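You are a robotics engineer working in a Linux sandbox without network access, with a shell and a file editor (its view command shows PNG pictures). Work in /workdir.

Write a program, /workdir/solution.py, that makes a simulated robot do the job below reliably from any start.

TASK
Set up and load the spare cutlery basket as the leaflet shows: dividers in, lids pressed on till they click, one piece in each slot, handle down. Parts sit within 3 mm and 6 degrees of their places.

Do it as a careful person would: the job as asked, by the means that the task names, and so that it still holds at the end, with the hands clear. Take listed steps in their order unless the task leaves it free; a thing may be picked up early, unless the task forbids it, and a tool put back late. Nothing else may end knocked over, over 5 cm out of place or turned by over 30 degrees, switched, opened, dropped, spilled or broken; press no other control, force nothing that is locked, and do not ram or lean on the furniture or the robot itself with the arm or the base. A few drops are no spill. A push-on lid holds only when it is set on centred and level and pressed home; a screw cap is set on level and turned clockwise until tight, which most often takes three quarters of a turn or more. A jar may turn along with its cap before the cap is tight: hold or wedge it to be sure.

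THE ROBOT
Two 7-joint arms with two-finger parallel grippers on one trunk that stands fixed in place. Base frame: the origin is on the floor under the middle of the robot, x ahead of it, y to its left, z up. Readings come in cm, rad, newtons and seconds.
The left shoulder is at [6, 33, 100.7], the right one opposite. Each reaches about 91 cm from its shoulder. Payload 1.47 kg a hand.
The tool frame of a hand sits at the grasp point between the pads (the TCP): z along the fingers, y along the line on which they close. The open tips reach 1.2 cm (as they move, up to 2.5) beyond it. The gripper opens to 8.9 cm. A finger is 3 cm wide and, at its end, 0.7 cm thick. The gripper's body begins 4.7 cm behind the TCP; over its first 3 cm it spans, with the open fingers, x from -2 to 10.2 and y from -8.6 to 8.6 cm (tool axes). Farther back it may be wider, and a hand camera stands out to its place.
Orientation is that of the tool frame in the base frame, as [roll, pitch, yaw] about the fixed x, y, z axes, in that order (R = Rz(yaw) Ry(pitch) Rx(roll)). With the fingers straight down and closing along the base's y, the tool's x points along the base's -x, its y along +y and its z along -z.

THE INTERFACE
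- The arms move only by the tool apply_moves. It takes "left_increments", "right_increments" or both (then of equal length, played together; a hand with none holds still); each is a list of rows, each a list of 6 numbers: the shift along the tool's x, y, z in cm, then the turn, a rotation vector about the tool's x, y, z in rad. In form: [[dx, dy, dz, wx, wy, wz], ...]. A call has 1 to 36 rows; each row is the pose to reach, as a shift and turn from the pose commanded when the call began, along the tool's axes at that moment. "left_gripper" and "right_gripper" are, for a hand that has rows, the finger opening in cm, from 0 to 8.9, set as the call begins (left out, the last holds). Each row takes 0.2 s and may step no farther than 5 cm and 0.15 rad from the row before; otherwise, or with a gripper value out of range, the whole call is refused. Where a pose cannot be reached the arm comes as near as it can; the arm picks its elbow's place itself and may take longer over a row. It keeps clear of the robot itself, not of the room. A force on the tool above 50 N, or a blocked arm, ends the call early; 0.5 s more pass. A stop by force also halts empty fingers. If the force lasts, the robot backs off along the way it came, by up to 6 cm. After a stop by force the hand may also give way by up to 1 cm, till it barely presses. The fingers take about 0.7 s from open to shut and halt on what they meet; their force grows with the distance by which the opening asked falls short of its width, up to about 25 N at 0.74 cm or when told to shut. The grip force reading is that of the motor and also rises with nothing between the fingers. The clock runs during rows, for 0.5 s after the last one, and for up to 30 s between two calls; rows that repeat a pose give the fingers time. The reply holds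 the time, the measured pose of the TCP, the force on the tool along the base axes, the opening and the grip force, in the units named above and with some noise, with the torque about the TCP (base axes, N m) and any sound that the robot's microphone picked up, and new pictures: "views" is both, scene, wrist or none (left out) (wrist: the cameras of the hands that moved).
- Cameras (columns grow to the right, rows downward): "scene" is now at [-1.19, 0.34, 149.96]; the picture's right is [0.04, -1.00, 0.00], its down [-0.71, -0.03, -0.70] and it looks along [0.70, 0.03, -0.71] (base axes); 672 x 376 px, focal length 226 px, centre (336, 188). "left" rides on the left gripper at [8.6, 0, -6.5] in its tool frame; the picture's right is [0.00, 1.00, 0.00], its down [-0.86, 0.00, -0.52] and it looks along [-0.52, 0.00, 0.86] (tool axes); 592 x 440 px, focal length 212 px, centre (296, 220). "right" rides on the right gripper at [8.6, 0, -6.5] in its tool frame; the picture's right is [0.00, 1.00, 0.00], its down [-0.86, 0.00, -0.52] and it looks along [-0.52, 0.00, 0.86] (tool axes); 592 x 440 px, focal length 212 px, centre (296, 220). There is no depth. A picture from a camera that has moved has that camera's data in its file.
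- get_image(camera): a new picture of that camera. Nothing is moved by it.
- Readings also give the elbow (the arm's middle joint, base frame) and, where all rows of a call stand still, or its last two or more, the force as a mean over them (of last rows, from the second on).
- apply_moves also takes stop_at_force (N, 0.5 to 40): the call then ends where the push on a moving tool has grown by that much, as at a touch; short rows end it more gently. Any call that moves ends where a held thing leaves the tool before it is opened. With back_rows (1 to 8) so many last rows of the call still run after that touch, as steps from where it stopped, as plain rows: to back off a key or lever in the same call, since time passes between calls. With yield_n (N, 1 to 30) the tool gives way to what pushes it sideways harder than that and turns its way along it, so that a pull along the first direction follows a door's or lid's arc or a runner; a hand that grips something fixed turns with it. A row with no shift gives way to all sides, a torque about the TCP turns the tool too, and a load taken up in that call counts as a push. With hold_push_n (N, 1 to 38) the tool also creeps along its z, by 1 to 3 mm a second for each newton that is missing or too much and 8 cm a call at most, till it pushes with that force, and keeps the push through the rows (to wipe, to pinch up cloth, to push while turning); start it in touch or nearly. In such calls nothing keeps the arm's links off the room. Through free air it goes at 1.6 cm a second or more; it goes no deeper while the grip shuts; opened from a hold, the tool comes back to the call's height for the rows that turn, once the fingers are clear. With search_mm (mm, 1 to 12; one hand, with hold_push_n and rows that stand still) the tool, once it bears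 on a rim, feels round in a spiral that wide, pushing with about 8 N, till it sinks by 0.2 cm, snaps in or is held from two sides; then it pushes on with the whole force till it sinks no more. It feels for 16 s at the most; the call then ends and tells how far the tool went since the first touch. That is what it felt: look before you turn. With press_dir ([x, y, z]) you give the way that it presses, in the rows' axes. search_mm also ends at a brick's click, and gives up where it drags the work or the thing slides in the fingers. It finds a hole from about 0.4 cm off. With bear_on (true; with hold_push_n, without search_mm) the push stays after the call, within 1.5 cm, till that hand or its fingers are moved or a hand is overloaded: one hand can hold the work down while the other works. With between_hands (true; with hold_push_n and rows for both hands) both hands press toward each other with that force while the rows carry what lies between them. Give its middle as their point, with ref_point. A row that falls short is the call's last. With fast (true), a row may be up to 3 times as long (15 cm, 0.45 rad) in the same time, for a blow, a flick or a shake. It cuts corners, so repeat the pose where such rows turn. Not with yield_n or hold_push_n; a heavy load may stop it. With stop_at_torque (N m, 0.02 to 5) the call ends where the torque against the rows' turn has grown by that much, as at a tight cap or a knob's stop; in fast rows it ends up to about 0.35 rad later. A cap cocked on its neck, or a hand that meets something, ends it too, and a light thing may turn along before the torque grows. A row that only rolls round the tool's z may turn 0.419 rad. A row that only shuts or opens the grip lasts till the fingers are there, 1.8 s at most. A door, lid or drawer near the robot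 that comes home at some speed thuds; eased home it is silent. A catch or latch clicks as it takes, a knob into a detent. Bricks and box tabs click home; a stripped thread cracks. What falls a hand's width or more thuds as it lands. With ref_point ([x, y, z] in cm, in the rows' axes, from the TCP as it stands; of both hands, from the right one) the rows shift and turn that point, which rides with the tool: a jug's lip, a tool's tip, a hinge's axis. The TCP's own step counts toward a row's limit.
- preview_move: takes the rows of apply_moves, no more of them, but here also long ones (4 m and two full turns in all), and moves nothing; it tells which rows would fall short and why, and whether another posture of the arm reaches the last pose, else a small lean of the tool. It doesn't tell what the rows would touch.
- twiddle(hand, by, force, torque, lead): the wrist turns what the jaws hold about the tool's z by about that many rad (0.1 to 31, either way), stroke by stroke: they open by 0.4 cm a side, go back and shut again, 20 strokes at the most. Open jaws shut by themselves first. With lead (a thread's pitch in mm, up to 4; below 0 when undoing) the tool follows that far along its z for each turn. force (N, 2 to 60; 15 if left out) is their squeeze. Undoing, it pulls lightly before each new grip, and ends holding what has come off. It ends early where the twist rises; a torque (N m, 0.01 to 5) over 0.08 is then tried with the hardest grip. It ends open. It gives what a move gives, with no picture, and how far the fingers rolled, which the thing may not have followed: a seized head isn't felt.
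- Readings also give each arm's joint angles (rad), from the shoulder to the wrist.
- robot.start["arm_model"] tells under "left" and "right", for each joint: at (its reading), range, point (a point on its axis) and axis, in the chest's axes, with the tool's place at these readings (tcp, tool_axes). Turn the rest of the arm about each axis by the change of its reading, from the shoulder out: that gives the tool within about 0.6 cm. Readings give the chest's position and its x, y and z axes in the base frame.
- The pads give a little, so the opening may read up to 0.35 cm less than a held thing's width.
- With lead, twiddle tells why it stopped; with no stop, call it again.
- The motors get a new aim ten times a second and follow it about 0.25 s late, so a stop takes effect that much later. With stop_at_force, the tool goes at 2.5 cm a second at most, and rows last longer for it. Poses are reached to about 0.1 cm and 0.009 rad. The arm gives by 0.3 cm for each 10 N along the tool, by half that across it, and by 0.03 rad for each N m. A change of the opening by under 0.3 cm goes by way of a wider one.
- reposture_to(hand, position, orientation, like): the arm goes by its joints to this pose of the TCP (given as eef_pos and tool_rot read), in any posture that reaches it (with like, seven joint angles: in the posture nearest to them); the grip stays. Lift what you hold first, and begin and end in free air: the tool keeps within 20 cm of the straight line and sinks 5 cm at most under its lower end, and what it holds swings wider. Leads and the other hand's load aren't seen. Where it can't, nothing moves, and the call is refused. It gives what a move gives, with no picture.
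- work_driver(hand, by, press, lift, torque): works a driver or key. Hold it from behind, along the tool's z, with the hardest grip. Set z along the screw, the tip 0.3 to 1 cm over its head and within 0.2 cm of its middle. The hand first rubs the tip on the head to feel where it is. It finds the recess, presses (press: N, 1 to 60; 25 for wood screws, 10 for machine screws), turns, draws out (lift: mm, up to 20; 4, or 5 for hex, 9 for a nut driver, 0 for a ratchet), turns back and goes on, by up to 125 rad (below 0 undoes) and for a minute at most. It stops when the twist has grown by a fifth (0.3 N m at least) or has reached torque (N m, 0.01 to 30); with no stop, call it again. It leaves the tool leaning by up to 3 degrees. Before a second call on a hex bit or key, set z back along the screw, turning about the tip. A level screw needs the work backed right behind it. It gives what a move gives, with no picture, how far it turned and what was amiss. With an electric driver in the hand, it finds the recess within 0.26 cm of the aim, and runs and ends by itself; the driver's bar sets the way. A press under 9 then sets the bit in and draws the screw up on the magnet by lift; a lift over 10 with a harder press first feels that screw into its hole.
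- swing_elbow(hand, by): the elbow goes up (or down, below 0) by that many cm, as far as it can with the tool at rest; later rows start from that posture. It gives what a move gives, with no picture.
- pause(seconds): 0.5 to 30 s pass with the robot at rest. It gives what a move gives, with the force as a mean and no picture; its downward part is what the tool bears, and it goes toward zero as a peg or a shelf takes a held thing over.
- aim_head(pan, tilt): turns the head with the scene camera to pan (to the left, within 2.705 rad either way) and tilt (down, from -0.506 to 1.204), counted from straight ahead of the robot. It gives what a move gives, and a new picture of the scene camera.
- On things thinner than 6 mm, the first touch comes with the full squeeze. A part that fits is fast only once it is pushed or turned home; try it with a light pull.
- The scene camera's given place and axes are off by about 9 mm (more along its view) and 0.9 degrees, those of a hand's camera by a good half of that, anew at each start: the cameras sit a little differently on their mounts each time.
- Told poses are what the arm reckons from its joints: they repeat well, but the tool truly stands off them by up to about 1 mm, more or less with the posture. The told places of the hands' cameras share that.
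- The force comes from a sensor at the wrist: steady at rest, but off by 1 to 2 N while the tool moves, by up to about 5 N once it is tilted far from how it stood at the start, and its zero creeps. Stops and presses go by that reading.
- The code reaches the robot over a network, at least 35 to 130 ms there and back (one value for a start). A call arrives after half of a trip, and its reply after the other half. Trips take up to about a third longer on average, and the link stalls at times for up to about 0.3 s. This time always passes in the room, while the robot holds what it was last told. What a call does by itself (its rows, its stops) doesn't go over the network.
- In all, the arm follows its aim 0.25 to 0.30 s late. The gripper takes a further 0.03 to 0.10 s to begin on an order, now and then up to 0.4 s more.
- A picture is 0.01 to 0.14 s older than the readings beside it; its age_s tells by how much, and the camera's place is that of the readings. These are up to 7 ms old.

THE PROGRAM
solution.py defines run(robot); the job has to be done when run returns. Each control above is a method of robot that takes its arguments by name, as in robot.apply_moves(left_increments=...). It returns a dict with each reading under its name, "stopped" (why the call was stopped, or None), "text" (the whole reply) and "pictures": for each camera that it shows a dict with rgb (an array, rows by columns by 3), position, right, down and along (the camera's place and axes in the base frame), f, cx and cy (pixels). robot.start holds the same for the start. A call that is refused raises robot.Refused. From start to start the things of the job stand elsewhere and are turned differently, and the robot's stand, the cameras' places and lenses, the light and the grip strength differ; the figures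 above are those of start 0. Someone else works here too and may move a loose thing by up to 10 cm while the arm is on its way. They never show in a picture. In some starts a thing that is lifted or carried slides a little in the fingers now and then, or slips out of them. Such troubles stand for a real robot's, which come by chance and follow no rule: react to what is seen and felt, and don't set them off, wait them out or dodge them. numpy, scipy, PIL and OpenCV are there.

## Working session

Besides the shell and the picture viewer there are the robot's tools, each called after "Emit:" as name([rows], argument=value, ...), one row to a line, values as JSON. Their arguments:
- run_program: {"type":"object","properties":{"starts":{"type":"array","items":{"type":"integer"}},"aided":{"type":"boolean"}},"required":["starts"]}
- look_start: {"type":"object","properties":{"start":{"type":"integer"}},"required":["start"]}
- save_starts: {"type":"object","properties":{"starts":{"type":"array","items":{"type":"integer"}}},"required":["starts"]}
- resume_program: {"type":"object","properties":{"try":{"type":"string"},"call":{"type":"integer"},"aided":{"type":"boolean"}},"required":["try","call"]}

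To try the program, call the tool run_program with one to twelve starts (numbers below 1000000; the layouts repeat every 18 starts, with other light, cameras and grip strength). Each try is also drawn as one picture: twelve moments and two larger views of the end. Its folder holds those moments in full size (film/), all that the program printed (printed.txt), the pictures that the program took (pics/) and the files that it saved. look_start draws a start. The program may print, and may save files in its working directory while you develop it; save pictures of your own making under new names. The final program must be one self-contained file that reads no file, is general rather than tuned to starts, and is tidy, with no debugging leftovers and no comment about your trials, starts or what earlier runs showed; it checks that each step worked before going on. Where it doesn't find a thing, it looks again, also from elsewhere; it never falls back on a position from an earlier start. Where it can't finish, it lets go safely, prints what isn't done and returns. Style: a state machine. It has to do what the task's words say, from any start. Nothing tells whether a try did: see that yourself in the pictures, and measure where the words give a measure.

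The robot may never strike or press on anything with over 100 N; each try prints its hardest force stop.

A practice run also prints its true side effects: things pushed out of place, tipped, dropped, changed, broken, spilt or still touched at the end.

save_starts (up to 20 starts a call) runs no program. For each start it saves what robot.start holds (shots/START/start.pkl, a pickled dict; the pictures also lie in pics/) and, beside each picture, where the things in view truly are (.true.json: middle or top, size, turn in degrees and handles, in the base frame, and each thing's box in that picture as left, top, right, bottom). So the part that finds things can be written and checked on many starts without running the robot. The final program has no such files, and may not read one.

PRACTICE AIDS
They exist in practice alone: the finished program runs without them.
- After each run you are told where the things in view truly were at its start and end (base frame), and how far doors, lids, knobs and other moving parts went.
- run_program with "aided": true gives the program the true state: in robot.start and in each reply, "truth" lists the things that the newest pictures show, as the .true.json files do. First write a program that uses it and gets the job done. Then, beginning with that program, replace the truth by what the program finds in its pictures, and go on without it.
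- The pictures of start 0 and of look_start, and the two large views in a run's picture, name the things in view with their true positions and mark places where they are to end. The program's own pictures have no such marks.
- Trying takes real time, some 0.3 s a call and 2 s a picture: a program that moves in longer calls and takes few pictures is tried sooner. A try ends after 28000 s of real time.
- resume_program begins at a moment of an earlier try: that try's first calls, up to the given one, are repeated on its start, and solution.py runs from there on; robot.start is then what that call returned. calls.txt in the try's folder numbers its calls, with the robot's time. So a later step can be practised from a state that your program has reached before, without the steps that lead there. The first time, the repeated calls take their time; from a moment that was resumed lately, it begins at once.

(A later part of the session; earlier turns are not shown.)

```bash
cd /workdir && wc -l src/*.py dev/hooks.py && cat src/a_head.py src/b_model.py
```

```text
   134 src/a_head.py
   333 src/b_model.py
   442 src/c_vision.py
   300 src/d_arm.py
   199 src/e_bench.py
   478 src/f_job.py
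   164 dev/hooks.py
  2050 total
"""Set up and load the spare cutlery basket: dividers, lids, then the cutlery bay by bay.

Lengths are in cm.  A pose is a 4 x 4 matrix, in the base frame unless its name says otherwise.
"""
from collections import namedtuple
from contextlib import suppress
from enum import Enum, auto
from functools import lru_cache
from itertools import product

import cv2
import numpy as np
from scipy.optimize import least_squares
from scipy.spatial.transform import Rotation


# ---------------------------------------------------------------- poses and boxes

Box = namedtuple("Box", "pose half")


def pose_of(place, axes):
    pose = np.eye(4)
    pose[:3, :3], pose[:3, 3] = axes, place
    return pose


def shift(x=0.0, y=0.0, z=0.0):
    return pose_of((x, y, z), np.eye(3))


def turn(axis, degrees):
    return pose_of((0, 0, 0), Rotation.from_euler(axis, degrees, degrees=True).as_matrix())


def nudge(step):
    """The pose for a shift and a rotation vector (six numbers)."""
    return pose_of(step[:3], Rotation.from_rotvec(step[3:6]).as_matrix())


def nudges(steps):
    poses = np.tile(np.eye(4), (len(steps), 1, 1))
    poses[:, :3, :3], poses[:, :3, 3] = Rotation.from_rotvec(steps[:, 3:]).as_matrix(), steps[:, :3]
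    return poses


def inverse(pose):
    return pose_of(-pose[:3, 3] @ pose[:3, :3], pose[:3, :3].T)


def step_between(first, second):
    """Shift and rotation vector from one pose to another, along the axes of the first."""
    change = inverse(first) @ second
    return np.r_[change[:3, 3], Rotation.from_matrix(change[:3, :3]).as_rotvec()]


def apart(first, second):
    """Distance and angle (degrees) between two poses."""
    step = step_between(first, second)
    return np.linalg.norm(step[:3]), np.degrees(np.linalg.norm(step[3:]))


def placed(pose, points):
    return np.asarray(points, float) @ pose[:3, :3].T + pose[:3, 3]


def placed_by_each(poses, points):
    return points @ poses[:, :3, :3].transpose(0, 2, 1) + poses[:, None, :3, 3]


def raised(pose, height):
    return shift(z=height) @ pose


def backed(tool, distance):
    """A tool's pose drawn back, as nearly upward as it can go without moving along its closing line."""
    closing = tool[:3, 1]
    return shift(*distance * unit((0, 0, 1) - closing[2] * closing)) @ tool


def heading(pose):
    return np.degrees(np.arctan2(pose[1, 0], pose[0, 0]))


def levelled(pose, z):
    """The same place and heading, level at the height z."""
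    return shift(*pose[:2, 3], z) @ turn("z", heading(pose))


def unit(vectors):
    return vectors / (np.linalg.norm(vectors, axis=-1, keepdims=True) + 1e-9)


def box(xs, ys, zs):
    spans = np.array([xs, ys, zs], float)
    return Box(shift(*spans.mean(1)), np.abs(spans[:, 1] - spans[:, 0]) / 2)


def boxes_at(pose, boxes, margin=0.0):
    return [Box(pose @ one.pose, one.half + margin) for one in boxes]


def hidden(eye, points, boxes):
    """Which points have a box between them and the eye."""
    covered = np.zeros(len(points), bool)
    for one in boxes:
        start = placed(inverse(one.pose), eye)
        ray = (points - eye) @ one.pose[:3, :3] + 1e-9
        ends = np.array([(-one.half - start) / ray, (one.half - start) / ray])
        enter, leave = ends.min(0).max(1), ends.max(0).min(1)
        covered |= (0 < enter) & (enter < leave) & (enter < 0.99)
    return covered


def clearance(points, boxes):
    """The least distance from any point to any box, negative inside."""
    least = 99.0
    for one in boxes:
        out = np.abs(placed(inverse(one.pose), points)) - one.half
        gaps = np.linalg.norm(np.maximum(out, 0), axis=1) + np.minimum(out.max(1), 0)
        least = min(least, gaps.min())
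    return least


def skin(boxes, spacing=0.8):
    """Points spread over the faces of some boxes."""
    points = []
    for one in boxes:
        ticks = [np.linspace(-half, half, int(2 * half / spacing) + 2) for half in one.half]
        grid = np.stack(np.meshgrid(*ticks), -1).reshape(-1, 3)
        points.append(placed(one.pose, grid[np.isclose(np.abs(grid), one.half).any(1)]))
    return np.vstack(points)


# ---------------------------------------------------------------- the parts and the hand

MAT_Z = 74.8

# Points on the edges of a part, each with the edge's direction, the way out of the part and the
# depth of the side wall below it.
Edges = namedtuple("Edges", "points along out wall")


def joined(parts):
    return Edges(*(np.concatenate(column) for column in zip(*parts)))


def edge(start, end, out, count, wall=0.0):
    start, end = np.array(start, float), np.array(end, float)
    points = start + (np.arange(count)[:, None] + 0.5) / count * (end - start)
    return Edges(points, np.tile(unit(end - start), (count, 1)),
                 np.tile(np.array(out, float), (count, 1)), np.full(count, wall))


def rectangle(x, half_x, half_y, z, counts, wall, hole=False):
    """The edges of a level face or hole, short of its corners."""
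    way, long_x, long_y = -1 if hole else 1, half_x - 0.12, half_y - 0.12
    sides = []
    for side in (1, -1):
        at_x, at_y = x + side * half_x, side * half_y
        sides.append(edge((x - long_x, at_y, z), (x + long_x, at_y, z), (0, way * side, 0), counts[0], wall))
        sides.append(edge((at_x, -long_y, z), (at_x, long_y, z), (way * side, 0, 0), counts[1], wall))
    return joined(sides)


def outline(solid, eye, rounding, facing):
    """The silhouette of a box with rounded edges, without an end whose face is turned that much to the eye."""
    core, sides = solid.half - rounding, []
    for axis in range(3):
        across = [other for other in range(3) if other != axis]
        for signs in ((1, 1), (1, -1), (-1, 1), (-1, -1)):
            corner = np.zeros(3)
            corner[across] = signs
            middle, along = solid.pose[:3, 3] + corner * core, np.eye(3)[axis]
            out = unit(np.cross(along, middle - eye))
            out = out if out @ corner > 0 else -out
            if (out * corner)[across].min() >= 0 and corner[0] * unit(eye - middle)[0] < facing:
                middle, half = middle + rounding * out, along * (core[axis] - 0.08)
                sides.append(edge(middle - half, middle + half, out, 24 if core[axis] > 2 else 9))
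    return joined(sides)


def within(x, y, half_x, half_y):
    return (np.abs(x) <= half_x) & (np.abs(y) <= half_y)


def finger_tip(opening):
    """How far the fingers end beyond the TCP; they swing on links."""
    return np.sqrt(5.5 ** 2 - (opening / 2 - 0.9) ** 2) - 3.0


def hand_boxes(opening):
    """Body, camera, fingers and links, in the tool frame."""
    tip, gap = finger_tip(opening), opening / 2
    knuckle_y, knuckle_z = 5.1 + 1.05 * gap - 0.06 * gap ** 2, -4.0 - 0.3 * gap - 0.075 * gap ** 2
    boxes = [box((-2.3, 2.7), (-5.1, 5.1), (-17, -4.8)), box((-5.5, -2.3), (-1.8, 1.8), (-12.3, -8)),
             box((7.2, 10.6), (-2.2, 2.2), (-10, -6.6)), box((2.7, 7.2), (-0.8, 0.8), (-12.5, -9))]
    for side in (1, -1):
        boxes += [box((-1.5, 1.5), (side * gap, side * (gap + 0.7)), (tip - 1.2, tip)),
                  box((-1.5, 1.5), (side * gap, side * (gap + 1.4)), (tip - 4.9, tip - 1.2)),
                  box((-1.3, 1.3), (side * gap, side * (gap + 2.9)), (tip - 7.2, tip - 4.9)),
                  box((-0.7, 0.7), (side * (gap + 2), side * knuckle_y), (knuckle_z - 2, knuckle_z + 0.65))]
    return boxes


@lru_cache(None)
def hand_skin(opening):
    """Points on the hand, closest together on the fingers."""
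    boxes = hand_boxes(opening)
    return np.vstack([skin(boxes, 0.9), skin([one for one in boxes if one.pose[2, 3] > -2.5], 0.35)])


def tool_over(x, z, lean, depth=2.45):
    """A tool pose whose axis runs down through (x, 0, z), depth beyond the TCP.

    The fingers close along y and point toward +x by lean degrees; the camera is on the +x side.
    """
    return shift(x, 0, z) @ turn("y", -lean) @ turn("x", 180) @ shift(z=-depth)


def corner_drop(lean):
    """How far a leaning finger's lower corner lies below the middle of its tip."""
    return 1.5 * abs(np.sin(np.radians(lean)))


class Grip(namedtuple("Grip", "tool dislike width opening slack last", defaults=(0.0, 0.0, 0.4, True))):
    """A way to hold a part.

    It has the tool's pose in the part's frame, how much less it is liked, the part's width there, how wide
    the fingers open, how far short they may stop, and whether the part can be put in its place so held.
    """

    @property
    def sink(self):
        """How much farther the finger tips reach once they have shut."""
        return max(finger_tip(self.width) - finger_tip(self.opening), 0.0)


# Each kind of part below tells its colour (tint), its solid boxes and those of its holder, the edges to
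# look for from an eye, the turns (flips) that leave it the same, the grips that suit it where it lies,
# the last grips for putting it in, and its poses when it is laid on the mat or offered to the other hand.
# A grey part's pattern is 1 on its pale top face, which lies at the height top, and -1 on what is darker
# beside it.


class Basket:
    """Its frame lies under its middle, with x away from the robot and y toward its handle."""

    name, tint = "basket", "grey"
    floor, top = 0.4, 7.9
    bays, grooves = (9.0, 3.0, -3.0, -9.0), (6.0, 0.0, -6.0)
    body = [box((-6.55, 6.55), (-12.47, 12.47), (0, top)), box((-3.1, 3.1), (12.47, 14.9), (6.0, 7.4))]

    def __init__(self):
        self.boxes = [box((side * 5.75, side * 6.25), (y - 0.6, y + 0.6), (self.top, self.top + 0.7))
                      for side in (1, -1) for y in self.bays]
        ledge, end = self.top, self.top - 0.23
        self.rim = joined([one for side in (1, -1) for one in (
            edge((side * 6.55, -12.2, ledge), (side * 6.55, 12.2, ledge), (side, 0, 0), 60, 0.5),
            edge((side * 5.17, -11.7, ledge), (side * 5.17, 11.7, ledge), (-side, 0, 0), 50, 7.0),
            edge((-4.9, side * 12.47, end), (4.9, side * 12.47, end), (0, side, 0), 30, 0.8),
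            edge((-4.9, side * 11.97, end), (4.9, side * 11.97, end), (0, -side, 0), 20, 7.0))])

    def edges(self, eye):
        return self.rim

    def pattern(self, x, y):
        rim = within(x, y, 6.4, 12.3) & ~within(x, y, 5.3, 11.8)
        return 1.0 * rim - (within(x, y, 7.9, 13.6) & ~within(x, y, 6.8, 12.7))


class Divider:
    """Its frame lies under its middle, with x along it.  Its top has a broad band without holes."""

    name, tint, flips = "divider", "grey", (0, 180)
    top = 7.3
    boxes = [box((-5.1, 5.1), (-0.2, 0.2), (0, top))]
    holder = [box((end * 3.0, end * 5.2), (side * 0.25, side * 0.7), (0, 1.5)) for end in (1, -1) for side in (1, -1)]
    holes = np.array([(x, 0, z) for x in np.arange(-4.4, 4.5, 0.8).clip(-4.3, 4.3) for z in np.arange(1.1, 5.7, 0.9)])
    rim = joined([edge((-4.5, 0, top), (4.5, 0, top), (0, 0, 1), 9), edge((-4.5, 0, 0), (4.5, 0, 0), (0, 0, -1), 9),
                  edge((5.1, 0, 1), (5.1, 0, top), (1, 0, 0), 9), edge((-5.1, 0, 1), (-5.1, 0, top), (-1, 0, 0), 9)])
    upside_down = shift(z=2 * holes[:, 2].mean()) @ turn("x", 180)
    lying = [turn("z", way) @ shift(z=0.2) @ turn("x", side) @ shift(z=-3.65)
             for way in (0, 180) for side in (90, -90)]

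    def edges(self, eye):
        return rectangle(0, 5.1, 0.2, self.top, (24, 8), self.top)

    def pattern(self, x, y):
        return 1.0 * within(x, y, 5.0, 0.14) - (within(x, y, 6.2, 0.75) & ~within(x, y, 5.3, 0.35))

    def by_top(self, x, lean, depth, dislike):
        return Grip(tool_over(x, self.top - depth, lean), dislike, 0.4, 2.4, last=-3 < x < 2)

    def by_edges(self, pose, x, way, give, depth):
        """From above, across the top and the bottom edge; the hand rolls by up to give degrees less than the plate."""
        face = shift(x, 0, self.top / 2) @ turn("x", -90 if pose[2, 1] > 0 else 90) @ turn("z", way)
        roll = np.degrees(np.arcsin((pose @ face)[2, 1]))
        spared = np.clip(roll, -give, give)
        tool = face @ turn("x", -spared) @ tool_over(0, 0, 0, finger_tip(self.top))
        overlap = self.top / 2 * abs(np.sin(np.radians(spared)))
        lowest = placed(pose @ tool, hand_skin(self.top))[:, 2].min()
        depth = min(depth, (lowest - floor_under(self, pose)) / max(-(pose @ tool)[2, 2], 0.1) - overlap)
        dislike = 1.2 - depth + 0.02 * give if abs(roll) < 40 and depth > 0 else np.inf
        return Grip(tool @ shift(z=depth + overlap), dislike, 7.2, 8.7, max(depth, 0.4), False)

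    def grips(self, pose):
        """By the top edge; less deep or nearer an end if something leans there; across the edges if it lies."""
        return (self.last_grips()
                + [self.by_top(x, lean, depth, 1.0 + 0.15 * abs(x) + 0.7 * (2.3 - depth))
                   for x, lean in ((0, 15), (0, 0), (2.5, 15), (-2.5, 15), (4.2, 0), (-4.2, 15)) for depth in (2, 1.3)]
                + [self.by_edges(pose, x, way, give, depth) for x in (3.5, -3.5, 1.5, -1.5, 0) for way in (0, 180)
                   for give in (0, 15) for depth in (1.0, 0.4)])

    def last_grips(self):
        return [self.by_top(0.0, 15, 2.3, 0.0), self.by_top(-1.0, 28, 2.3, 0.4), self.by_top(1.0, 0, 2.3, 0.6)]

    def offers(self, side):
        return [shift(0, y, z) @ turn("z", way) @ turn("x", -roll * side) @ shift(z=-self.top / 2)
                for y, z, way, roll in product((-8, 0, 8), (13, 17), (-25, 0, 25), (35, 55))]


class Plate:
    """A divider as it is known from any side: by its silhouette."""

    tint, boxes = "grey", []

    def edges(self, eye):
        return outline(Divider.boxes[0], eye, 0.01, 1.0)


class Lid:
    """Its frame lies under its middle, with x along it; a block stands at each end."""

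    name, tint, flips = "lid", "grey", (0, 180)
    top, slots = 0.8, (3.25, 0.0, -3.25)
    boxes = [box((-5.25, 5.25), (-2.85, 2.85), (0, top)),
             box((5.25, 6.7), (-1.4, 1.4), (0, 2.2)), box((-6.7, -5.25), (-1.4, 1.4), (0, 2.2))]
    holder, lying = [], [turn("z", way) for way in (0, 60, -60)]

    def edges(self, eye):
        return joined([rectangle(0, 5.25, 2.85, self.top, (22, 16), self.top)]
                      + [rectangle(x, 0.575, 0.825, self.top, (4, 6), self.top, hole=True) for x in self.slots]
                      + [rectangle(x, 0.725, 1.4, 2.2, (3, 5), 2.2) for x in (5.97, -5.97)])

    def pattern(self, x, y):
        from_slot = np.min([np.abs(x - slot) for slot in self.slots], 0)
        plate = within(x, y, 5.1, 2.65) & ~within(from_slot, y, 0.7, 0.95)
        beside = within(x, y, 5.0, 4.0) & (np.abs(y) > 3.4)
        return 1.0 * plate - (beside | within(from_slot, y, 0.45, 0.7))

    def grips(self, pose):
        return self.last_grips()

    def last_grips(self):
        return [Grip(tool_over(-6.5, z, lean), dislike, 2.8, 4.4)
                for z, lean, dislike in ((1.3, 20, 0.0), (1.25, 30, 0.4), (1.15, 0, 0.5))]


class Head:
    """The steel of a piece of cutlery, by the corners (x, y) of half its outline."""

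    tint, boxes = "grey", []

    def __init__(self, corners):
        corners = np.c_[corners, np.zeros(len(corners))]
        self.length, self.width = corners[-1, 0], 2 * corners[:, 1].max()
        self.rim = joined([edge(start * mirror, end * mirror, np.cross((0, 0, 1), unit(end - start)) * mirror,
                                int(np.linalg.norm(end - start) / 0.25) + 1)
                           for start, end in zip(corners, corners[1:]) for mirror in ((1, 1, 1), (1, -1, 1))])

    def edges(self, eye):
        return self.rim


def fork_head(neck, shoulder, tines, tip, half_width):
    return Head([(neck, 0.28), (shoulder, 0.3), (tines, half_width), (tip, half_width - 0.12)])


def spoon_head(neck, middle, half_length, half_width):
    angles = np.linspace(np.pi - np.arcsin(0.3 / half_width), 0, 14)
    return Head([(neck, 0.28), *zip(middle + half_length * np.cos(angles), half_width * np.sin(angles))])


class Piece:
    """A kind of cutlery.  Its frame lies at the handle's end, x toward the head, z out of the hollow.

    The head is gripped at head_at, and bulges below the handle by bulge.
    """

    width, half_thickness, on_rails, flips = 1.35, 0.45, 1.4, (0,)

    def __init__(self, name, tint, handle, head, head_at, bulge):
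        self.name, self.tint, self.handle, self.head, self.head_at = name, tint, handle, head, head_at
        self.length = length = head.length
        thick, half = self.half_thickness, head.width / 2
        tip = 0.65 * half if bulge else half
        self.boxes = [box((0, handle), (-self.width / 2, self.width / 2), (-thick, thick)),
                      box((handle, length - 1.0), (-half, half), (-thick - bulge, thick)),
                      box((length - 1.0, length), (-tip, tip), (-thick, thick))]
        self.holder = [box((x - 0.3, x + 0.3), (-2.7, 2.7), (-self.on_rails, -thick)) for x in (1.3, handle + 0.7)]
        self.lying = [turn("z", way) @ shift(-length / 2, 0, thick) for way in (90, -90)]
        self.rivets = joined([edge((x + side, -0.08, 0.35), (x + side, 0.08, 0.35), (-np.sign(side), 0, 0), 5)
                              for x in (2.35, 7.18) for side in (0.16, -0.16)])

    def edges(self, eye):
        return outline(self.boxes[0], eye, 0.15, 0.28)

    def grips(self, pose):
        """By the handle, with the camera toward the head or away from it, clear of the mat or of the rails."""
        deep = np.clip(MAT_Z + 0.15 - placed(pose, (4, 0, 0))[2], -0.95, -0.3)
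        holds = ((3.8, 0, 28, 0.0), (3.8, 0, 17, 0.3), (4.0, 180, 0, 0.3), (4.0, 180, -15, 0.6),
                 (2.0, 0, 28, 0.9), (5.5, 0, 28, 0.9), (5.5, 180, -15, 1.2))
        return [Grip(shift(x) @ turn("z", way) @ tool_over(0, lowest + corner_drop(lean), lean), dislike + more,
                     self.width, 2.8, max(-0.2 - lowest, 0.4), False)
                for lowest, more in ((deep, 0.0), (-0.3, 0.8)) for x, way, lean, dislike in holds]

    def last_grips(self):
        """Across the head, leaning so that the piece can be stood on its handle from above."""
        return [Grip(turn("z", 180) @ tool_over(-self.head_at, 0, lean, depth=1.0), dislike,
                     self.head.width, self.head.width + 1.2) for lean, dislike in ((55, 0.0), (50, 0.3), (46, 0.8))]

    def offers(self, side):
        return [shift(0, y, 7) @ turn("z", way * side) @ shift(-9) for y in range(-12, 13, 6) for way in (90, 108)]


def floor_under(kind, pose):
    """The height of what a part lies on: the mat, or the lower table beside it."""
    return min(MAT_Z, placed(pose, skin(kind.boxes[:1], 99))[:, 2].min())


BASKET, DIVIDER, PLATE, LID = Basket(), Divider(), Plate(), Lid()
# How far the mouth of a slot lies above the basket's floor.
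MOUTH = BASKET.top + LID.top - BASKET.floor


class Assembly:
    """The basket with the dividers and lids that are in it, as (kind, pose in its frame)."""

    tint = "grey"

    def __init__(self, parts):
        self.boxes, edges = list(BASKET.boxes), [BASKET.rim]
        for kind, pose in parts:
            own = kind.edges(None)
            self.boxes += boxes_at(pose, kind.boxes)
            edges.append(own._replace(points=placed(pose, own.points)))
        self.all = joined(edges)

    def edges(self, eye):
        return self.all


# One kind for each bay, from the basket's handle on.
PIECES = (Piece("dinner fork", "blue", 10.5, fork_head(11.2, 13.95, 15.2, 19.6, 1.26), 17.9, 0.0),
          Piece("soup spoon", "red", 10.5, spoon_head(11.2, 16.2, 2.8, 1.8), 16.3, 0.3),
          Piece("cake fork", "yellow", 9.6, fork_head(10.2, 10.9, 11.8, 15.2, 0.96), 14.0, 0.0),
          Piece("coffee spoon", "green", 9.6, spoon_head(10.2, 12.7, 2.1, 1.26), 12.7, 0.1))

# The leaflet's steps in their order; place is in the basket's frame.  Each bay is filled from the back.
Step = namedtuple("Step", "label kind place")
STEPS = ([Step(f"divider {index + 1}", DIVIDER, shift(0, y, BASKET.floor)) for index, y in enumerate(BASKET.grooves)]
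         + [Step(f"lid {index + 1}", LID, shift(0, y, BASKET.top)) for index, y in enumerate(BASKET.bays)]
         + [Step(f"{piece.name} {index + 1}", piece, shift(x, y, BASKET.floor) @ turn("y", -90))
            for piece, y in zip(PIECES, BASKET.bays) for index, x in enumerate(LID.slots)])
```

```bash
cd /workdir && cat src/c_vision.py
```

```text
# ---------------------------------------------------------------- seeing

# Weights of red, green and blue that bring a colour out against the brown mat and the wood.
TINTS = {"grey": (-0.5, 0, 1), "blue": (-0.5, 0, 0.5), "red": (0.45, -1, 0.55), "yellow": (-0.45, 1, -0.55),
         "green": (-0.45, 1, -0.55), "orange": (0.5, 0, -0.5)}
# The middle and half width of a colour's hues (degrees), and its least saturation.
HUES = {"blue": (224, 26, 0.30), "red": (-3, 15, 0.28), "yellow": (52, 16, 0.55), "green": (122, 44, 0.20)}

# A part's pose, and the share of its edges in view that the picture bears out.
Fit = namedtuple("Fit", "pose share")


class View:
    """A picture of a hand camera, with the camera's and the tool's pose."""

    def __init__(self, picture, tool, opening, correction):
        axes = np.array([picture["right"], picture["down"], picture["along"]], float).T
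        self.told = pose_of(picture["position"], Rotation.from_matrix(axes).as_matrix())
        self.camera, self.tool = self.told @ correction, tool
        self.focal, self.centre = picture["f"], np.array([picture["cx"], picture["cy"]]) - 0.5
        rgb = np.asarray(picture["rgb"], np.float32)
        self.rgb = cv2.GaussianBlur(rgb, (0, 0), 0.7)
        self.sharp = cv2.cvtColor(self.rgb, cv2.COLOR_RGB2YCrCb)
        self.hand = boxes_at(tool, [one for one in hand_boxes(opening) if one.pose[0, 3] < 2], 0.15)

    def project(self, points, camera=None):
        local = placed(inverse(self.camera if camera is None else camera), points)
        return local[..., :2] / np.maximum(local[..., 2:], 0.01) * self.focal + self.centre

    def on_level(self, pixels, z):
        """Where the rays through some pixels meet the level z."""
        rays = np.c_[(pixels - self.centre) / self.focal, np.ones(len(pixels))] @ self.camera[:3, :3].T
        return self.camera[:3, 3] + rays * (z - self.camera[2, 3]) / np.minimum(rays[:, 2:], -1e-3)

    def shows(self, points, boxes=(), camera=None):
        """Which points are in the picture, with neither the hand nor these boxes before them."""
        camera = self.camera if camera is None else camera
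        pixels = self.project(points, camera)
        inside = (pixels > 3).all(1) & (pixels < np.array(self.rgb.shape[1::-1]) - 4).all(1)
        return inside & ~hidden(camera[:3, 3], points, self.hand + list(boxes))

    def tint(self, name):
        return self.rgb @ np.array(TINTS[name], np.float32)

    def tint_at(self, name, points):
        return sample(self.tint(name), self.project(points)[None])[0]

    def coloured(self, name):
        """The pixels that have a handle's colour."""
        middle, width, least = HUES[name]
        red, green, blue = cv2.split(self.rgb)
        hue = np.degrees(np.arctan2(3 ** 0.5 * (green - blue), 2 * red - green - blue))
        saturation = np.ptp(self.rgb, axis=2) / (self.rgb.max(2) + 10)
        amount = self.tint(name) * ((np.abs((hue - middle + 180) % 360 - 180) < width) & (saturation > least))
        return amount > np.maximum(0.35 * cv2.dilate(amount, np.ones((9, 9))), 11)


def sample(image, pixels):
    pixels = pixels.astype(np.float32)
    return cv2.remap(image, pixels[..., 0], pixels[..., 1], cv2.INTER_CUBIC, borderMode=cv2.BORDER_REPLICATE)


def drops_across(image, pixels, normals, reach):
    """Offsets along each normal, in quarter pixels, and by how much the image falls there."""
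    offsets = np.arange(-reach - 0.5, reach + 0.51, 0.25)
    line = pixels[:, None] + offsets[:, None] * normals[:, None]
    sideways = (normals[:, ::-1] * (0.7, -0.7))[:, None]
    profile = (sample(image, line - sideways) + sample(image, line) + sample(image, line + sideways)) / 3
    return offsets[2:-2], profile[:, :-4] - profile[:, 4:]


def lock_on(image, pixels, normals, reach):
    """Offsets along the normals for the shift, turn and scale that best lay the edges on the image."""
    offsets, drops = drops_across(image, pixels, normals, 2 * reach)
    drops = np.clip(cv2.GaussianBlur(drops, (0, 0), sigmaX=3, sigmaY=0.01), -4, 12)
    arms = pixels - pixels.mean(0)
    arms /= np.sqrt((arms ** 2).sum(1).mean())
    effects = np.c_[normals, (arms[:, ::-1] * (1, -1) * normals).sum(1), (arms * normals).sum(1)]
    best, size = np.zeros(4), reach
    for count in (2 * int(reach / 1.5) + 1, 7):
        wide, narrow = np.linspace(-size, size, count), np.linspace(-size, size, 7) * (0.4 if size > 2 else 1)
        tries = best + np.stack(np.meshgrid(wide, wide, narrow, narrow), -1).reshape(-1, 4)
        columns = np.clip(np.rint((tries @ effects.T - offsets[0]) * 4).astype(int), 0, len(offsets) - 1)
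        scores = drops[np.arange(len(pixels)), columns].mean(1) - 0.02 * np.linalg.norm(tries, axis=1)
        best, size = tries[scores.argmax()], 1.5
    return effects @ best


def match_edges(view, camera, pose, kind, screens, reach):
    """Look for a part's edges in a picture: widely by its colour, or closely by sharp contrast.

    Gives the points found (part's frame), their pixels and normals, and how many were looked for.
    """
    edges = kind.edges(placed(inverse(pose), camera[:3, 3]))

    def seen(points):
        return view.project(placed(pose, points), camera)

    pixels = seen(edges.points)
    normals = unit(seen(edges.points + 0.01 * edges.along) - pixels)[:, ::-1] * (1, -1)
    normals *= np.sign(((seen(edges.points + 0.01 * edges.out) - pixels) * normals).sum(1))[:, None]
    beside = placed(pose, edges.points + 0.08 * edges.out + (0, 0, 0.03))
    own = boxes_at(pose, kind.boxes) if kind.tint == "grey" else []
    usable = view.shows(beside, list(screens) + own, camera)
    wall = ((seen(edges.points - edges.wall[:, None] * (0, 0, 1)) - pixels) * normals).sum(1)
    if reach < 2:
        usable &= (wall < 0.4) | (wall > 2.5)
    points, pixels, normals = edges.points[usable], pixels[usable], normals[usable]
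    if len(points) < 12:
        return points[:0], pixels[:0], normals[:0], len(edges.points)
    if reach < 2:
        offsets, drops = drops_across(view.sharp, pixels, normals, reach)
        strength, least = np.linalg.norm(drops, axis=2), 4.0
    else:
        tint = view.tint(kind.tint)
        pixels = pixels + normals * lock_on(tint, pixels, normals, reach)[:, None]
        offsets, strength = drops_across(tint, pixels, normals, 2.0)
        least = 2.5
    peak = strength[:, 1:-1].argmax(1) + 1
    before, top, after = (strength[np.arange(len(peak)), peak + step] for step in (-1, 0, 1))
    found = (top >= before) & (top >= after) & (top > least)
    offset = offsets[peak] + 0.125 * (before - after) / np.minimum(before - 2 * top + after, -1e-6)
    return points[found], (pixels + normals * offset[:, None])[found], normals[found], len(points)


def fit_edges(views, arrange, kind, spread, screens, reach, start=0.0):
    """Find the numbers for which a part's edges lie on those in the pictures.

    arrange(view, numbers) gives the camera's and the part's pose; spread is how far each number may
    lie from zero.  Gives the numbers and, for each view, the share of the edge points that agree.
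    """
    scaled = start / spread
    for radius in (reach, 3.0, 1.6, 1.3):
        matches = [match_edges(view, *arrange(view, scaled * spread), kind, screens, radius) for view in views]
        weight = 0.13 * np.sqrt(sum(len(match[0]) for match in matches) / len(views) + 1)

        def misses(values):
            gaps = []
            for view, (points, pixels, normals, _) in zip(views, matches):
                camera, pose = arrange(view, values * spread)
                gaps.append(((view.project(placed(pose, points), camera) - pixels) * normals).sum(1))
            return gaps

        def softened(values):
            gaps = np.concatenate(misses(values))
            return np.r_[gaps / (1 + (gaps / 0.4) ** 2) ** 0.25, weight * values]

        scaled = least_squares(softened, scaled, max_nfev=25).x
    shares = [(np.abs(gaps) < 0.9).sum() / match[3] for gaps, match in zip(misses(scaled), matches)]
    return scaled * spread, shares


def in_radians(spread):
    return np.r_[spread[:3], np.radians(spread[3:])]


def refine(views, pose, kind, spread, screens=(), reach=8.0, pivot=np.eye(4)):
    """Fit a part's pose to some pictures; spread is in cm and degrees, along the pivot's axes in the part."""
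    def arrange(view, numbers):
        return view.camera, pose @ pivot @ nudge(numbers) @ inverse(pivot)

    numbers, shares = fit_edges(views, arrange, kind, in_radians(spread), screens, reach)
    return Fit(arrange(views[0], numbers)[1], np.mean(shares))


def surest(fits):
    return max(fits, key=lambda fit: fit.share, default=Fit(None, 0.0))


def match_piece(views, pose, piece, pivot, spans, screens=(), head=True):
    """Try all slides and tilts of a piece in its upright plane; gives the pose that best fits the colours.

    spans are the most that it may have gone along its length, out of its face, and round the pivot.
    """
    ticks = [size * np.arange(-round(span / size), round(span / size) + 1) for span, size in zip(spans, (0.15, 0.2, 1))]
    steps = np.stack(np.meshgrid(*ticks), -1).reshape(-1, 3)
    poses = pose @ pivot @ nudges(steps * (1, 1, np.pi / 180) @ np.eye(6)[[0, 2, 4]]) @ inverse(pivot)
    scores = -np.linalg.norm(steps * (1.0, 2.0, 0.15), axis=1)
    for view in views:
        handle = piece.edges(placed(inverse(pose), view.camera[:3, 3]))
        for tint, edges in [(piece.tint, handle), (piece.tint, piece.rivets)] + [("grey", piece.head.rim)] * head:
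            usable = view.shows(placed(pose, edges.points), screens)
            if usable.any():
                image, points, out = view.tint(tint), edges.points[usable], 0.17 * edges.out[usable]
                inner, outer = (sample(image, view.project(placed_by_each(poses, side)))
                                for side in (points - out, points + out))
                scores += np.clip((inner - outer) / max(np.percentile(inner - outer, 99), 10), -0.3, 1).sum(1)
    return poses[scores.argmax()]


def lying_pose(view, pose, piece):
    """A piece's pose from close above; its size tells whether it lies on its rails, the mat or the table."""
    pose, middle = levelled(pose, pose[2, 3]), shift(piece.handle / 2)
    eye = placed(inverse(pose), view.camera[:3, 3])
    pose = match_piece([view], pose, piece, middle @ turn("x", -np.degrees(eye[1] / eye[2])), (1.4, 2.4, 0))
    return refine([view], pose, piece, (0.1, 0.3, 0.05, 0.01, 0.01, 1), reach=4.0, pivot=middle).pose


def twist_of(view, pose, piece):
    """By how many degrees a piece is turned about its length, from the slant of its handle's end."""
    xs, ys = np.arange(-0.45, 0.6, 0.02), np.linspace(-0.45, 0.45, 11)
    face = np.stack(np.meshgrid(xs, ys, [piece.half_thickness], indexing="ij"), -1)[:, :, 0]
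    colour = sample(view.tint(piece.tint), view.project(placed(pose, face)))
    off, on = colour[:5].mean(0), colour[-8:].mean(0)
    lengths = 0.02 * np.clip(1.6 * (colour - off) / np.maximum(on - off, 1) - 0.3, 0, 1).sum(0)
    eye = placed(inverse(pose), view.camera[:3, 3])
    return np.degrees(np.polyfit(ys, lengths, 1)[0] * eye[2] / eye[0])


def calibrate(views, basket):
    """How a camera truly sits on its mount, and the basket's pose, from several views of the rim.

    In each posture the hand may also stand a little off its readings.  The camera's place along its
    view is the least sure, so the fit begins from several.
    """
    def arrange(view, numbers):
        astray = shift(*numbers[12:].reshape(-1, 3)[views.index(view)])
        return astray @ view.told @ nudge(numbers), basket @ nudge(numbers[6:])

    spread = np.r_[in_radians((0.7, 0.7, 1.2, 1, 1, 1)), in_radians((0.7, 0.7, 0.02, 0.01, 0.01, 1)),
                   np.full(3 * len(views), 0.07)]
    results = []
    for along in (0.0, -1.5, -3.0, 1.5):
        numbers, shares = along * np.eye(len(spread))[2], [0.0]
        for count in range(1, len(views) + 1):
            reach = 18.0 if count == 1 else 10.0
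            numbers, shares = fit_edges(views[:count], arrange, BASKET, spread, (), reach, numbers)
        results.append((nudge(numbers), Fit(basket @ nudge(numbers[6:]), min(shares))))
    return max(results, key=lambda result: result[1].share)


def scan(view, kind, centre, size, headings):
    """Where a grey part's pattern lies in a stretch of the table, as (likeness, pose), best first."""
    cell = 0.15 if kind is DIVIDER else 0.25
    xs, ys = (middle + np.arange(-half, half, cell) for middle, half in zip(centre, size))
    points = np.stack([*np.meshgrid(xs, ys, indexing="ij"), np.full((len(xs), len(ys)), MAT_Z + kind.top)], -1)
    coarse = points[::3, ::3]
    open_to_view = view.shows(coarse.reshape(-1, 3)).reshape(coarse.shape[:2]).astype(np.float32)
    mask = cv2.resize(open_to_view, points.shape[1::-1], interpolation=cv2.INTER_NEAREST)
    image = sample(view.tint("grey"), view.project(points)) * mask
    across, along = np.meshgrid(*[np.arange(-15, 15.01, cell)] * 2)
    best, best_heading = np.full(image.shape, -1.0), np.zeros(image.shape)

    def summed(picture, kernel):
        return cv2.filter2D(picture, -1, kernel, borderType=cv2.BORDER_CONSTANT)

    for degrees in headings:
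        cos, sin = np.cos(np.radians(degrees)), np.sin(np.radians(degrees))
        signs = kind.pattern(cos * along + sin * across, cos * across - sin * along)
        border = int(min(np.argwhere(signs).min(), len(signs) - 1 - np.argwhere(signs).max()))
        signs = signs[border:len(signs) - border, border:len(signs) - border]
        means, spreads, cover = [], 0.0, 1.0
        for kernel in ((signs > 0), (signs < 0)):
            kernel = (kernel / kernel.sum()).astype(np.float32)
            seen = np.maximum(summed(mask, kernel), 1e-3)
            means.append(summed(image, kernel) / seen)
            spreads = spreads + np.maximum(summed(image ** 2, kernel) / seen - means[-1] ** 2, 0)
            cover = np.minimum(cover, seen)
        contrast = means[0] - means[1]
        likeness = np.where(cover > 0.6, contrast / np.sqrt(contrast ** 2 + 2 * spreads + 100), -1)
        best_heading[likeness > best] = degrees
        best = np.maximum(best, likeness)
    peaks = np.argwhere((best > 0.4) & (best == cv2.dilate(best, np.ones((int(3 / cell) + 1,) * 2))))
    found = [(best[i, j], shift(xs[i], ys[j], MAT_Z) @ turn("z", best_heading[i, j])) for i, j in peaks]
    return sorted(found, key=lambda one: -one[0])


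def guess_baskets(view, centre):
    """Rough poses that the basket may have, each with y toward the end that looks more orange."""
    handle = [(x, y, 6.9) for x in (-1.5, 0, 1.5) for y in np.arange(13.4, 15.3, 0.3)]
    return [max((pose, pose @ turn("z", 180)),
                key=lambda one: np.percentile(view.tint_at("orange", placed(one, handle)), 80))
            for likeness, pose in scan(view, BASKET, centre, (30, 45), range(-88, 92, 4))[:3] if likeness > 0.5]


def find_handles(view, piece):
    """Rough poses of the pieces of one kind that lie on the table, by the colour of their handles."""
    z = MAT_Z + piece.on_rails
    count, labels = cv2.connectedComponents(view.coloured(piece.tint).astype(np.uint8))
    poses = []
    for label in 1 + np.flatnonzero(np.bincount(labels.ravel(), minlength=count)[1:] > 60):
        points = view.on_level(np.argwhere(labels == label)[:, ::-1].astype(float), z)[:, :2]
        along, across = np.linalg.eigh(np.cov(points.T))[1].T[::-1]
        (start, end), (left, right) = (np.percentile(points @ axis, (0.5, 99.5)) for axis in (along, across))
        if 0.8 < (end - start) / piece.handle < 1.2 and 0.7 < right - left < 2.6:
            middle = along * (start + end) / 2 + across * (left + right) / 2
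            poses.append(shift(*middle, z) @ turn("z", np.degrees(np.arctan2(along[1], along[0])))
                         @ shift(-piece.handle / 2))
    return poses


def head_likeness(view, piece, pose, screens):
    """How much greyer the place of the head is than the table just beside it."""
    def greyness(across):
        lengths = np.linspace(piece.handle + 0.4, piece.head_at, 16)
        points = placed(pose, [(x, side * across, 0) for x in lengths for side in (1, -1)])
        red, _, blue = sample(view.rgb, view.project(points)[None])[0].T
        return np.where(view.shows(points, screens), (blue - red) / (blue + red + 20), np.nan)

    gain = greyness(0.12) - greyness(piece.head.width / 2 + 0.5)
    return np.nanmedian(gain) if np.isfinite(gain).sum() > 8 else 0.04


def has_colour(view, kind, pose):
    """Whether the top face of a part at this pose has the part's colour."""
    if kind in PIECES:
        face = placed(pose, [(x, 0, kind.half_thickness) for x in (1, 3.5, 5, 6, 8.5)])
        return np.median(view.tint_at(kind.tint, face)) > 8
    face = placed(pose, [(x, 0, kind.top) for x in (-4.5, -2.2, -1.2, 1.2, 2.2, 4.5)])
    red, _, blue = np.median(sample(view.rgb, view.project(face)[None])[0], axis=0)
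    return 0.85 * red - 6 < blue < 1.45 * red + 10


def stands_out(view, piece, pose):
    """Whether a piece's handle shows above the grey lid: by its own colour, or in shadow by any pure one."""
    face = placed(pose, [(MOUTH + x, y, piece.half_thickness) for x in (0.5, 0.75, 1.0) for y in (-0.3, 0, 0.3)])
    rgb = sample(view.rgb, view.project(face)[None])[0]
    return np.median(np.ptp(rgb, axis=1) / (rgb.max(1) + 15) + view.tint_at(piece.tint, face) / 50) > 0.6


def find_parts(view, kind, centre, size, screens, expected=None):
    """The poses of the loose parts of one kind in a stretch of the table, the surest first.

    Only a close look, at a part that is expected there, tells its height and how it tilts.
    """
    hints, free = ([], 0.1) if expected is None else ([expected], 1.0)
    fits = []
    if kind in PIECES:
        for pose in find_handles(view, kind) + hints:
            fit = refine([view], pose, kind, (1, 1, 0.6 * free, 2 * free, 3 * free, 5), screens, 5.0,
                         shift(kind.handle / 2))
            both = (fit.pose, fit.pose @ shift(kind.handle) @ turn("z", 180))
            fits.append(Fit(max(both, key=lambda one: head_likeness(view, kind, one, screens)), fit.share))
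    else:
        step, spread = (6, (1, 1, 0.5, 3, 3, 6)) if kind is LID else (3, (1, 1, 0.05, 0.1, 0.3, 3))
        guesses = scan(view, kind, centre, size, range(0, 180, step))[:12]
        for pose in [pose for likeness, pose in guesses if likeness > 0.75] + hints:
            if clearance(placed(pose, [(0, 0, 1)]), screens) > 2.5:
                fits.append(refine([view], pose, kind, spread, screens, 4.0))
    poses, least = [], 0.3 if kind in PIECES else 0.85 if kind is DIVIDER and expected is None else 0.6
    for pose, share in sorted(fits, key=lambda fit: -fit.share):
        middle = placed(pose, [kind.boxes[0].pose[:3, 3]])
        taken = [one for other in poses for one in boxes_at(other, kind.boxes)]
        inside = (np.abs(middle[0, :2] - centre) < size).all()
        if share > least and inside and has_colour(view, kind, pose) and clearance(middle, screens + taken) > 0.5:
            poses.append(pose)
    return poses


def stray_grey(view, known, table):
    """A picture a third the size: 1 for grey that no known box explains, -1 for bare table, 0 if unsure."""
    rows, columns = np.mgrid[1:view.rgb.shape[0]:3, 1:view.rgb.shape[1]:3]
    points = view.on_level(np.c_[columns.ravel(), rows.ravel()], MAT_Z - 1)
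    bare = within(*placed(inverse(table.pose), points).T[:2], *table.half[:2])
    bare[bare] = ~hidden(view.camera[:3, 3], points[bare], view.hand + boxes_at(np.eye(4), known, 0.25))
    red, _, blue = cv2.split(view.rgb[rows, columns])
    bare = bare.reshape(rows.shape) & (red < 235)
    bare[[0, -1]] = bare[:, [0, -1]] = False
    blueness = np.log((blue + 8) / (red + 8))
    usual = np.percentile(blueness[bare], 35) if bare.any() else 0.0
    return (np.clip((blueness - usual - 0.27) / 0.1, -1, 1) * bare).astype(np.float32)


def stray_spots(views, known, table):
    """The places on the table with the most grey that no known box explains, the likeliest first."""
    xs, ys = (np.arange(-half, half, 0.5) for half in table.half[:2])
    points = placed(table.pose, np.stack([*np.meshgrid(xs, ys, indexing="ij"), np.ones((len(xs), len(ys)))], -1))
    grey = np.max([sample(stray_grey(view, known, table), (view.project(points) - 1) / 3) for view in views], 0)
    amount = cv2.GaussianBlur(cv2.erode(np.maximum(grey, 0), np.ones((2, 2))), (0, 0), 6)
    peaks = np.argwhere((amount > 0.02) & (amount == cv2.dilate(amount, np.ones((21, 21)))))
    return [points[i, j] for i, j in sorted(peaks, key=lambda peak: -amount[tuple(peak)])]


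def anneal(score, guesses, spread, first_tries):
    """The pose near some guesses that scores best, by random tries in ever narrower circles."""
    random, poses = np.random.default_rng(0), np.array(guesses)
    for size in np.geomspace(1, 0.04, 14):
        steps = random.normal(size=(first_tries if size == 1 else 1500, 6)) * in_radians(spread) * size
        poses = np.concatenate([poses, poses[random.integers(len(poses), size=len(steps))] @ nudges(steps)])
        poses = poses[np.argsort(-score(poses))[:int(150 * size)]]
    return poses[0]


def mesh_likeness(view, poses):
    """For each pose of a divider, how plainly its holes and its outline show: 0 if not at all, 1 at most."""
    def colours(points):
        return sample(view.sharp, view.project(placed_by_each(faces, points)))

    def differing(spot, others):
        usual = np.mean(others, axis=0)
        contrast = np.linalg.norm(spot - usual, axis=2)
        roughness = 1.5 * np.linalg.norm(others - usual, axis=3).mean(0)
        return np.maximum((contrast - roughness) / (contrast + roughness + 15), 0).mean(1)

    faces, normals, holes, rim = poses.copy(), poses[:, :3, 1], DIVIDER.holes, DIVIDER.rim
    facing = (unit(view.camera[:3, 3] - placed_by_each(poses, holes).mean(1)) * normals).sum(1)
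    faces[:, :3, 3] += 0.2 * np.sign(facing)[:, None] * normals
    bars = [colours(holes + (x, 0, z)) for x, z in ((-0.38, 0), (0.38, 0), (0, -0.44), (0, 0.44))]
    border = [colours(rim.points - depth * rim.out) for depth in (0.12, 0.4)]
    likeness = 0.6 * differing(colours(holes), bars) + 0.4 * differing(colours(rim.points + 0.25 * rim.out), border)
    return likeness * np.clip(4 * np.abs(facing) - 1, 0, 1)


def match_mesh(views, pose, pivot, spread):
    """Fit a divider, either way up, to pictures of its face; spread is along the axes of the pivot."""
    def likeness(poses):
        return np.array([mesh_likeness(view, poses) for view in views])

    def score(pivots):
        moved = np.linalg.norm(placed_by_each(pivots @ offset, corners) - placed(pose, corners), axis=2)
        return likeness(pivots @ offset).mean(0) - 0.02 * moved.mean(1)

    offset, corners = inverse(pivot) @ pose, DIVIDER.holes[[0, 5, -6, -1]]
    best = anneal(score, [pivot], spread, 10000) @ offset
    both = np.array([best, best @ DIVIDER.upside_down])
    return Fit(both[likeness(both).mean(0).argmax()], likeness(both).max())


def find_fallen(views, kind, spot, known, table):
    """The pose of a divider or lid that lies or leans anyhow near a spot, or None."""
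    def covering(poses):
        """How much stray grey the part's plate covers."""
        points, scores = placed_by_each(poses, face), 0.0
        for view, image in zip(views, images):
            facing = np.abs((unit(view.camera[:3, 3] - poses[:, :3, 3]) * poses[:, :3, across]).sum(1))
            scores = scores + (facing + 0.1) * sample(image, (view.project(points) - 1) / 3).mean(1)
        return scores

    plate, most = kind.boxes[0], 90 if kind is DIVIDER else 45
    across, images = plate.half.argmin(), [stray_grey(view, known, table) for view in views]
    ticks = [[0.0] if axis == across else np.linspace(-0.93, 0.93, 9) * half for axis, half in enumerate(plate.half)]
    face = np.stack(np.meshgrid(*ticks), -1).reshape(-1, 3)
    tilts = [turn("z", way) @ turn("x", roll) for way in range(0, 180, 15) for roll in range(-most, most, 15)]
    guesses = [shift(*spot[:2], MAT_Z + 0.5 + np.abs(tilt[2, :3]) @ plate.half) @ tilt for tilt in tilts]
    middle = anneal(covering, guesses, (2, 1.5, 1.5, 12, 8, 12), 6000)
    if kind is DIVIDER:
        pose, share = match_mesh(views, middle @ inverse(plate.pose), middle, (0.4, 0.3, 0.4, 4, 3, 4))
    else:
        pose, share = refine(views, middle @ inverse(plate.pose), kind, (0.5, 0.5, 0.5, 5, 5, 5), known, 6.0, plate.pose)
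    return pose if share > (0.2 if kind is DIVIDER else 0.6) else None
```

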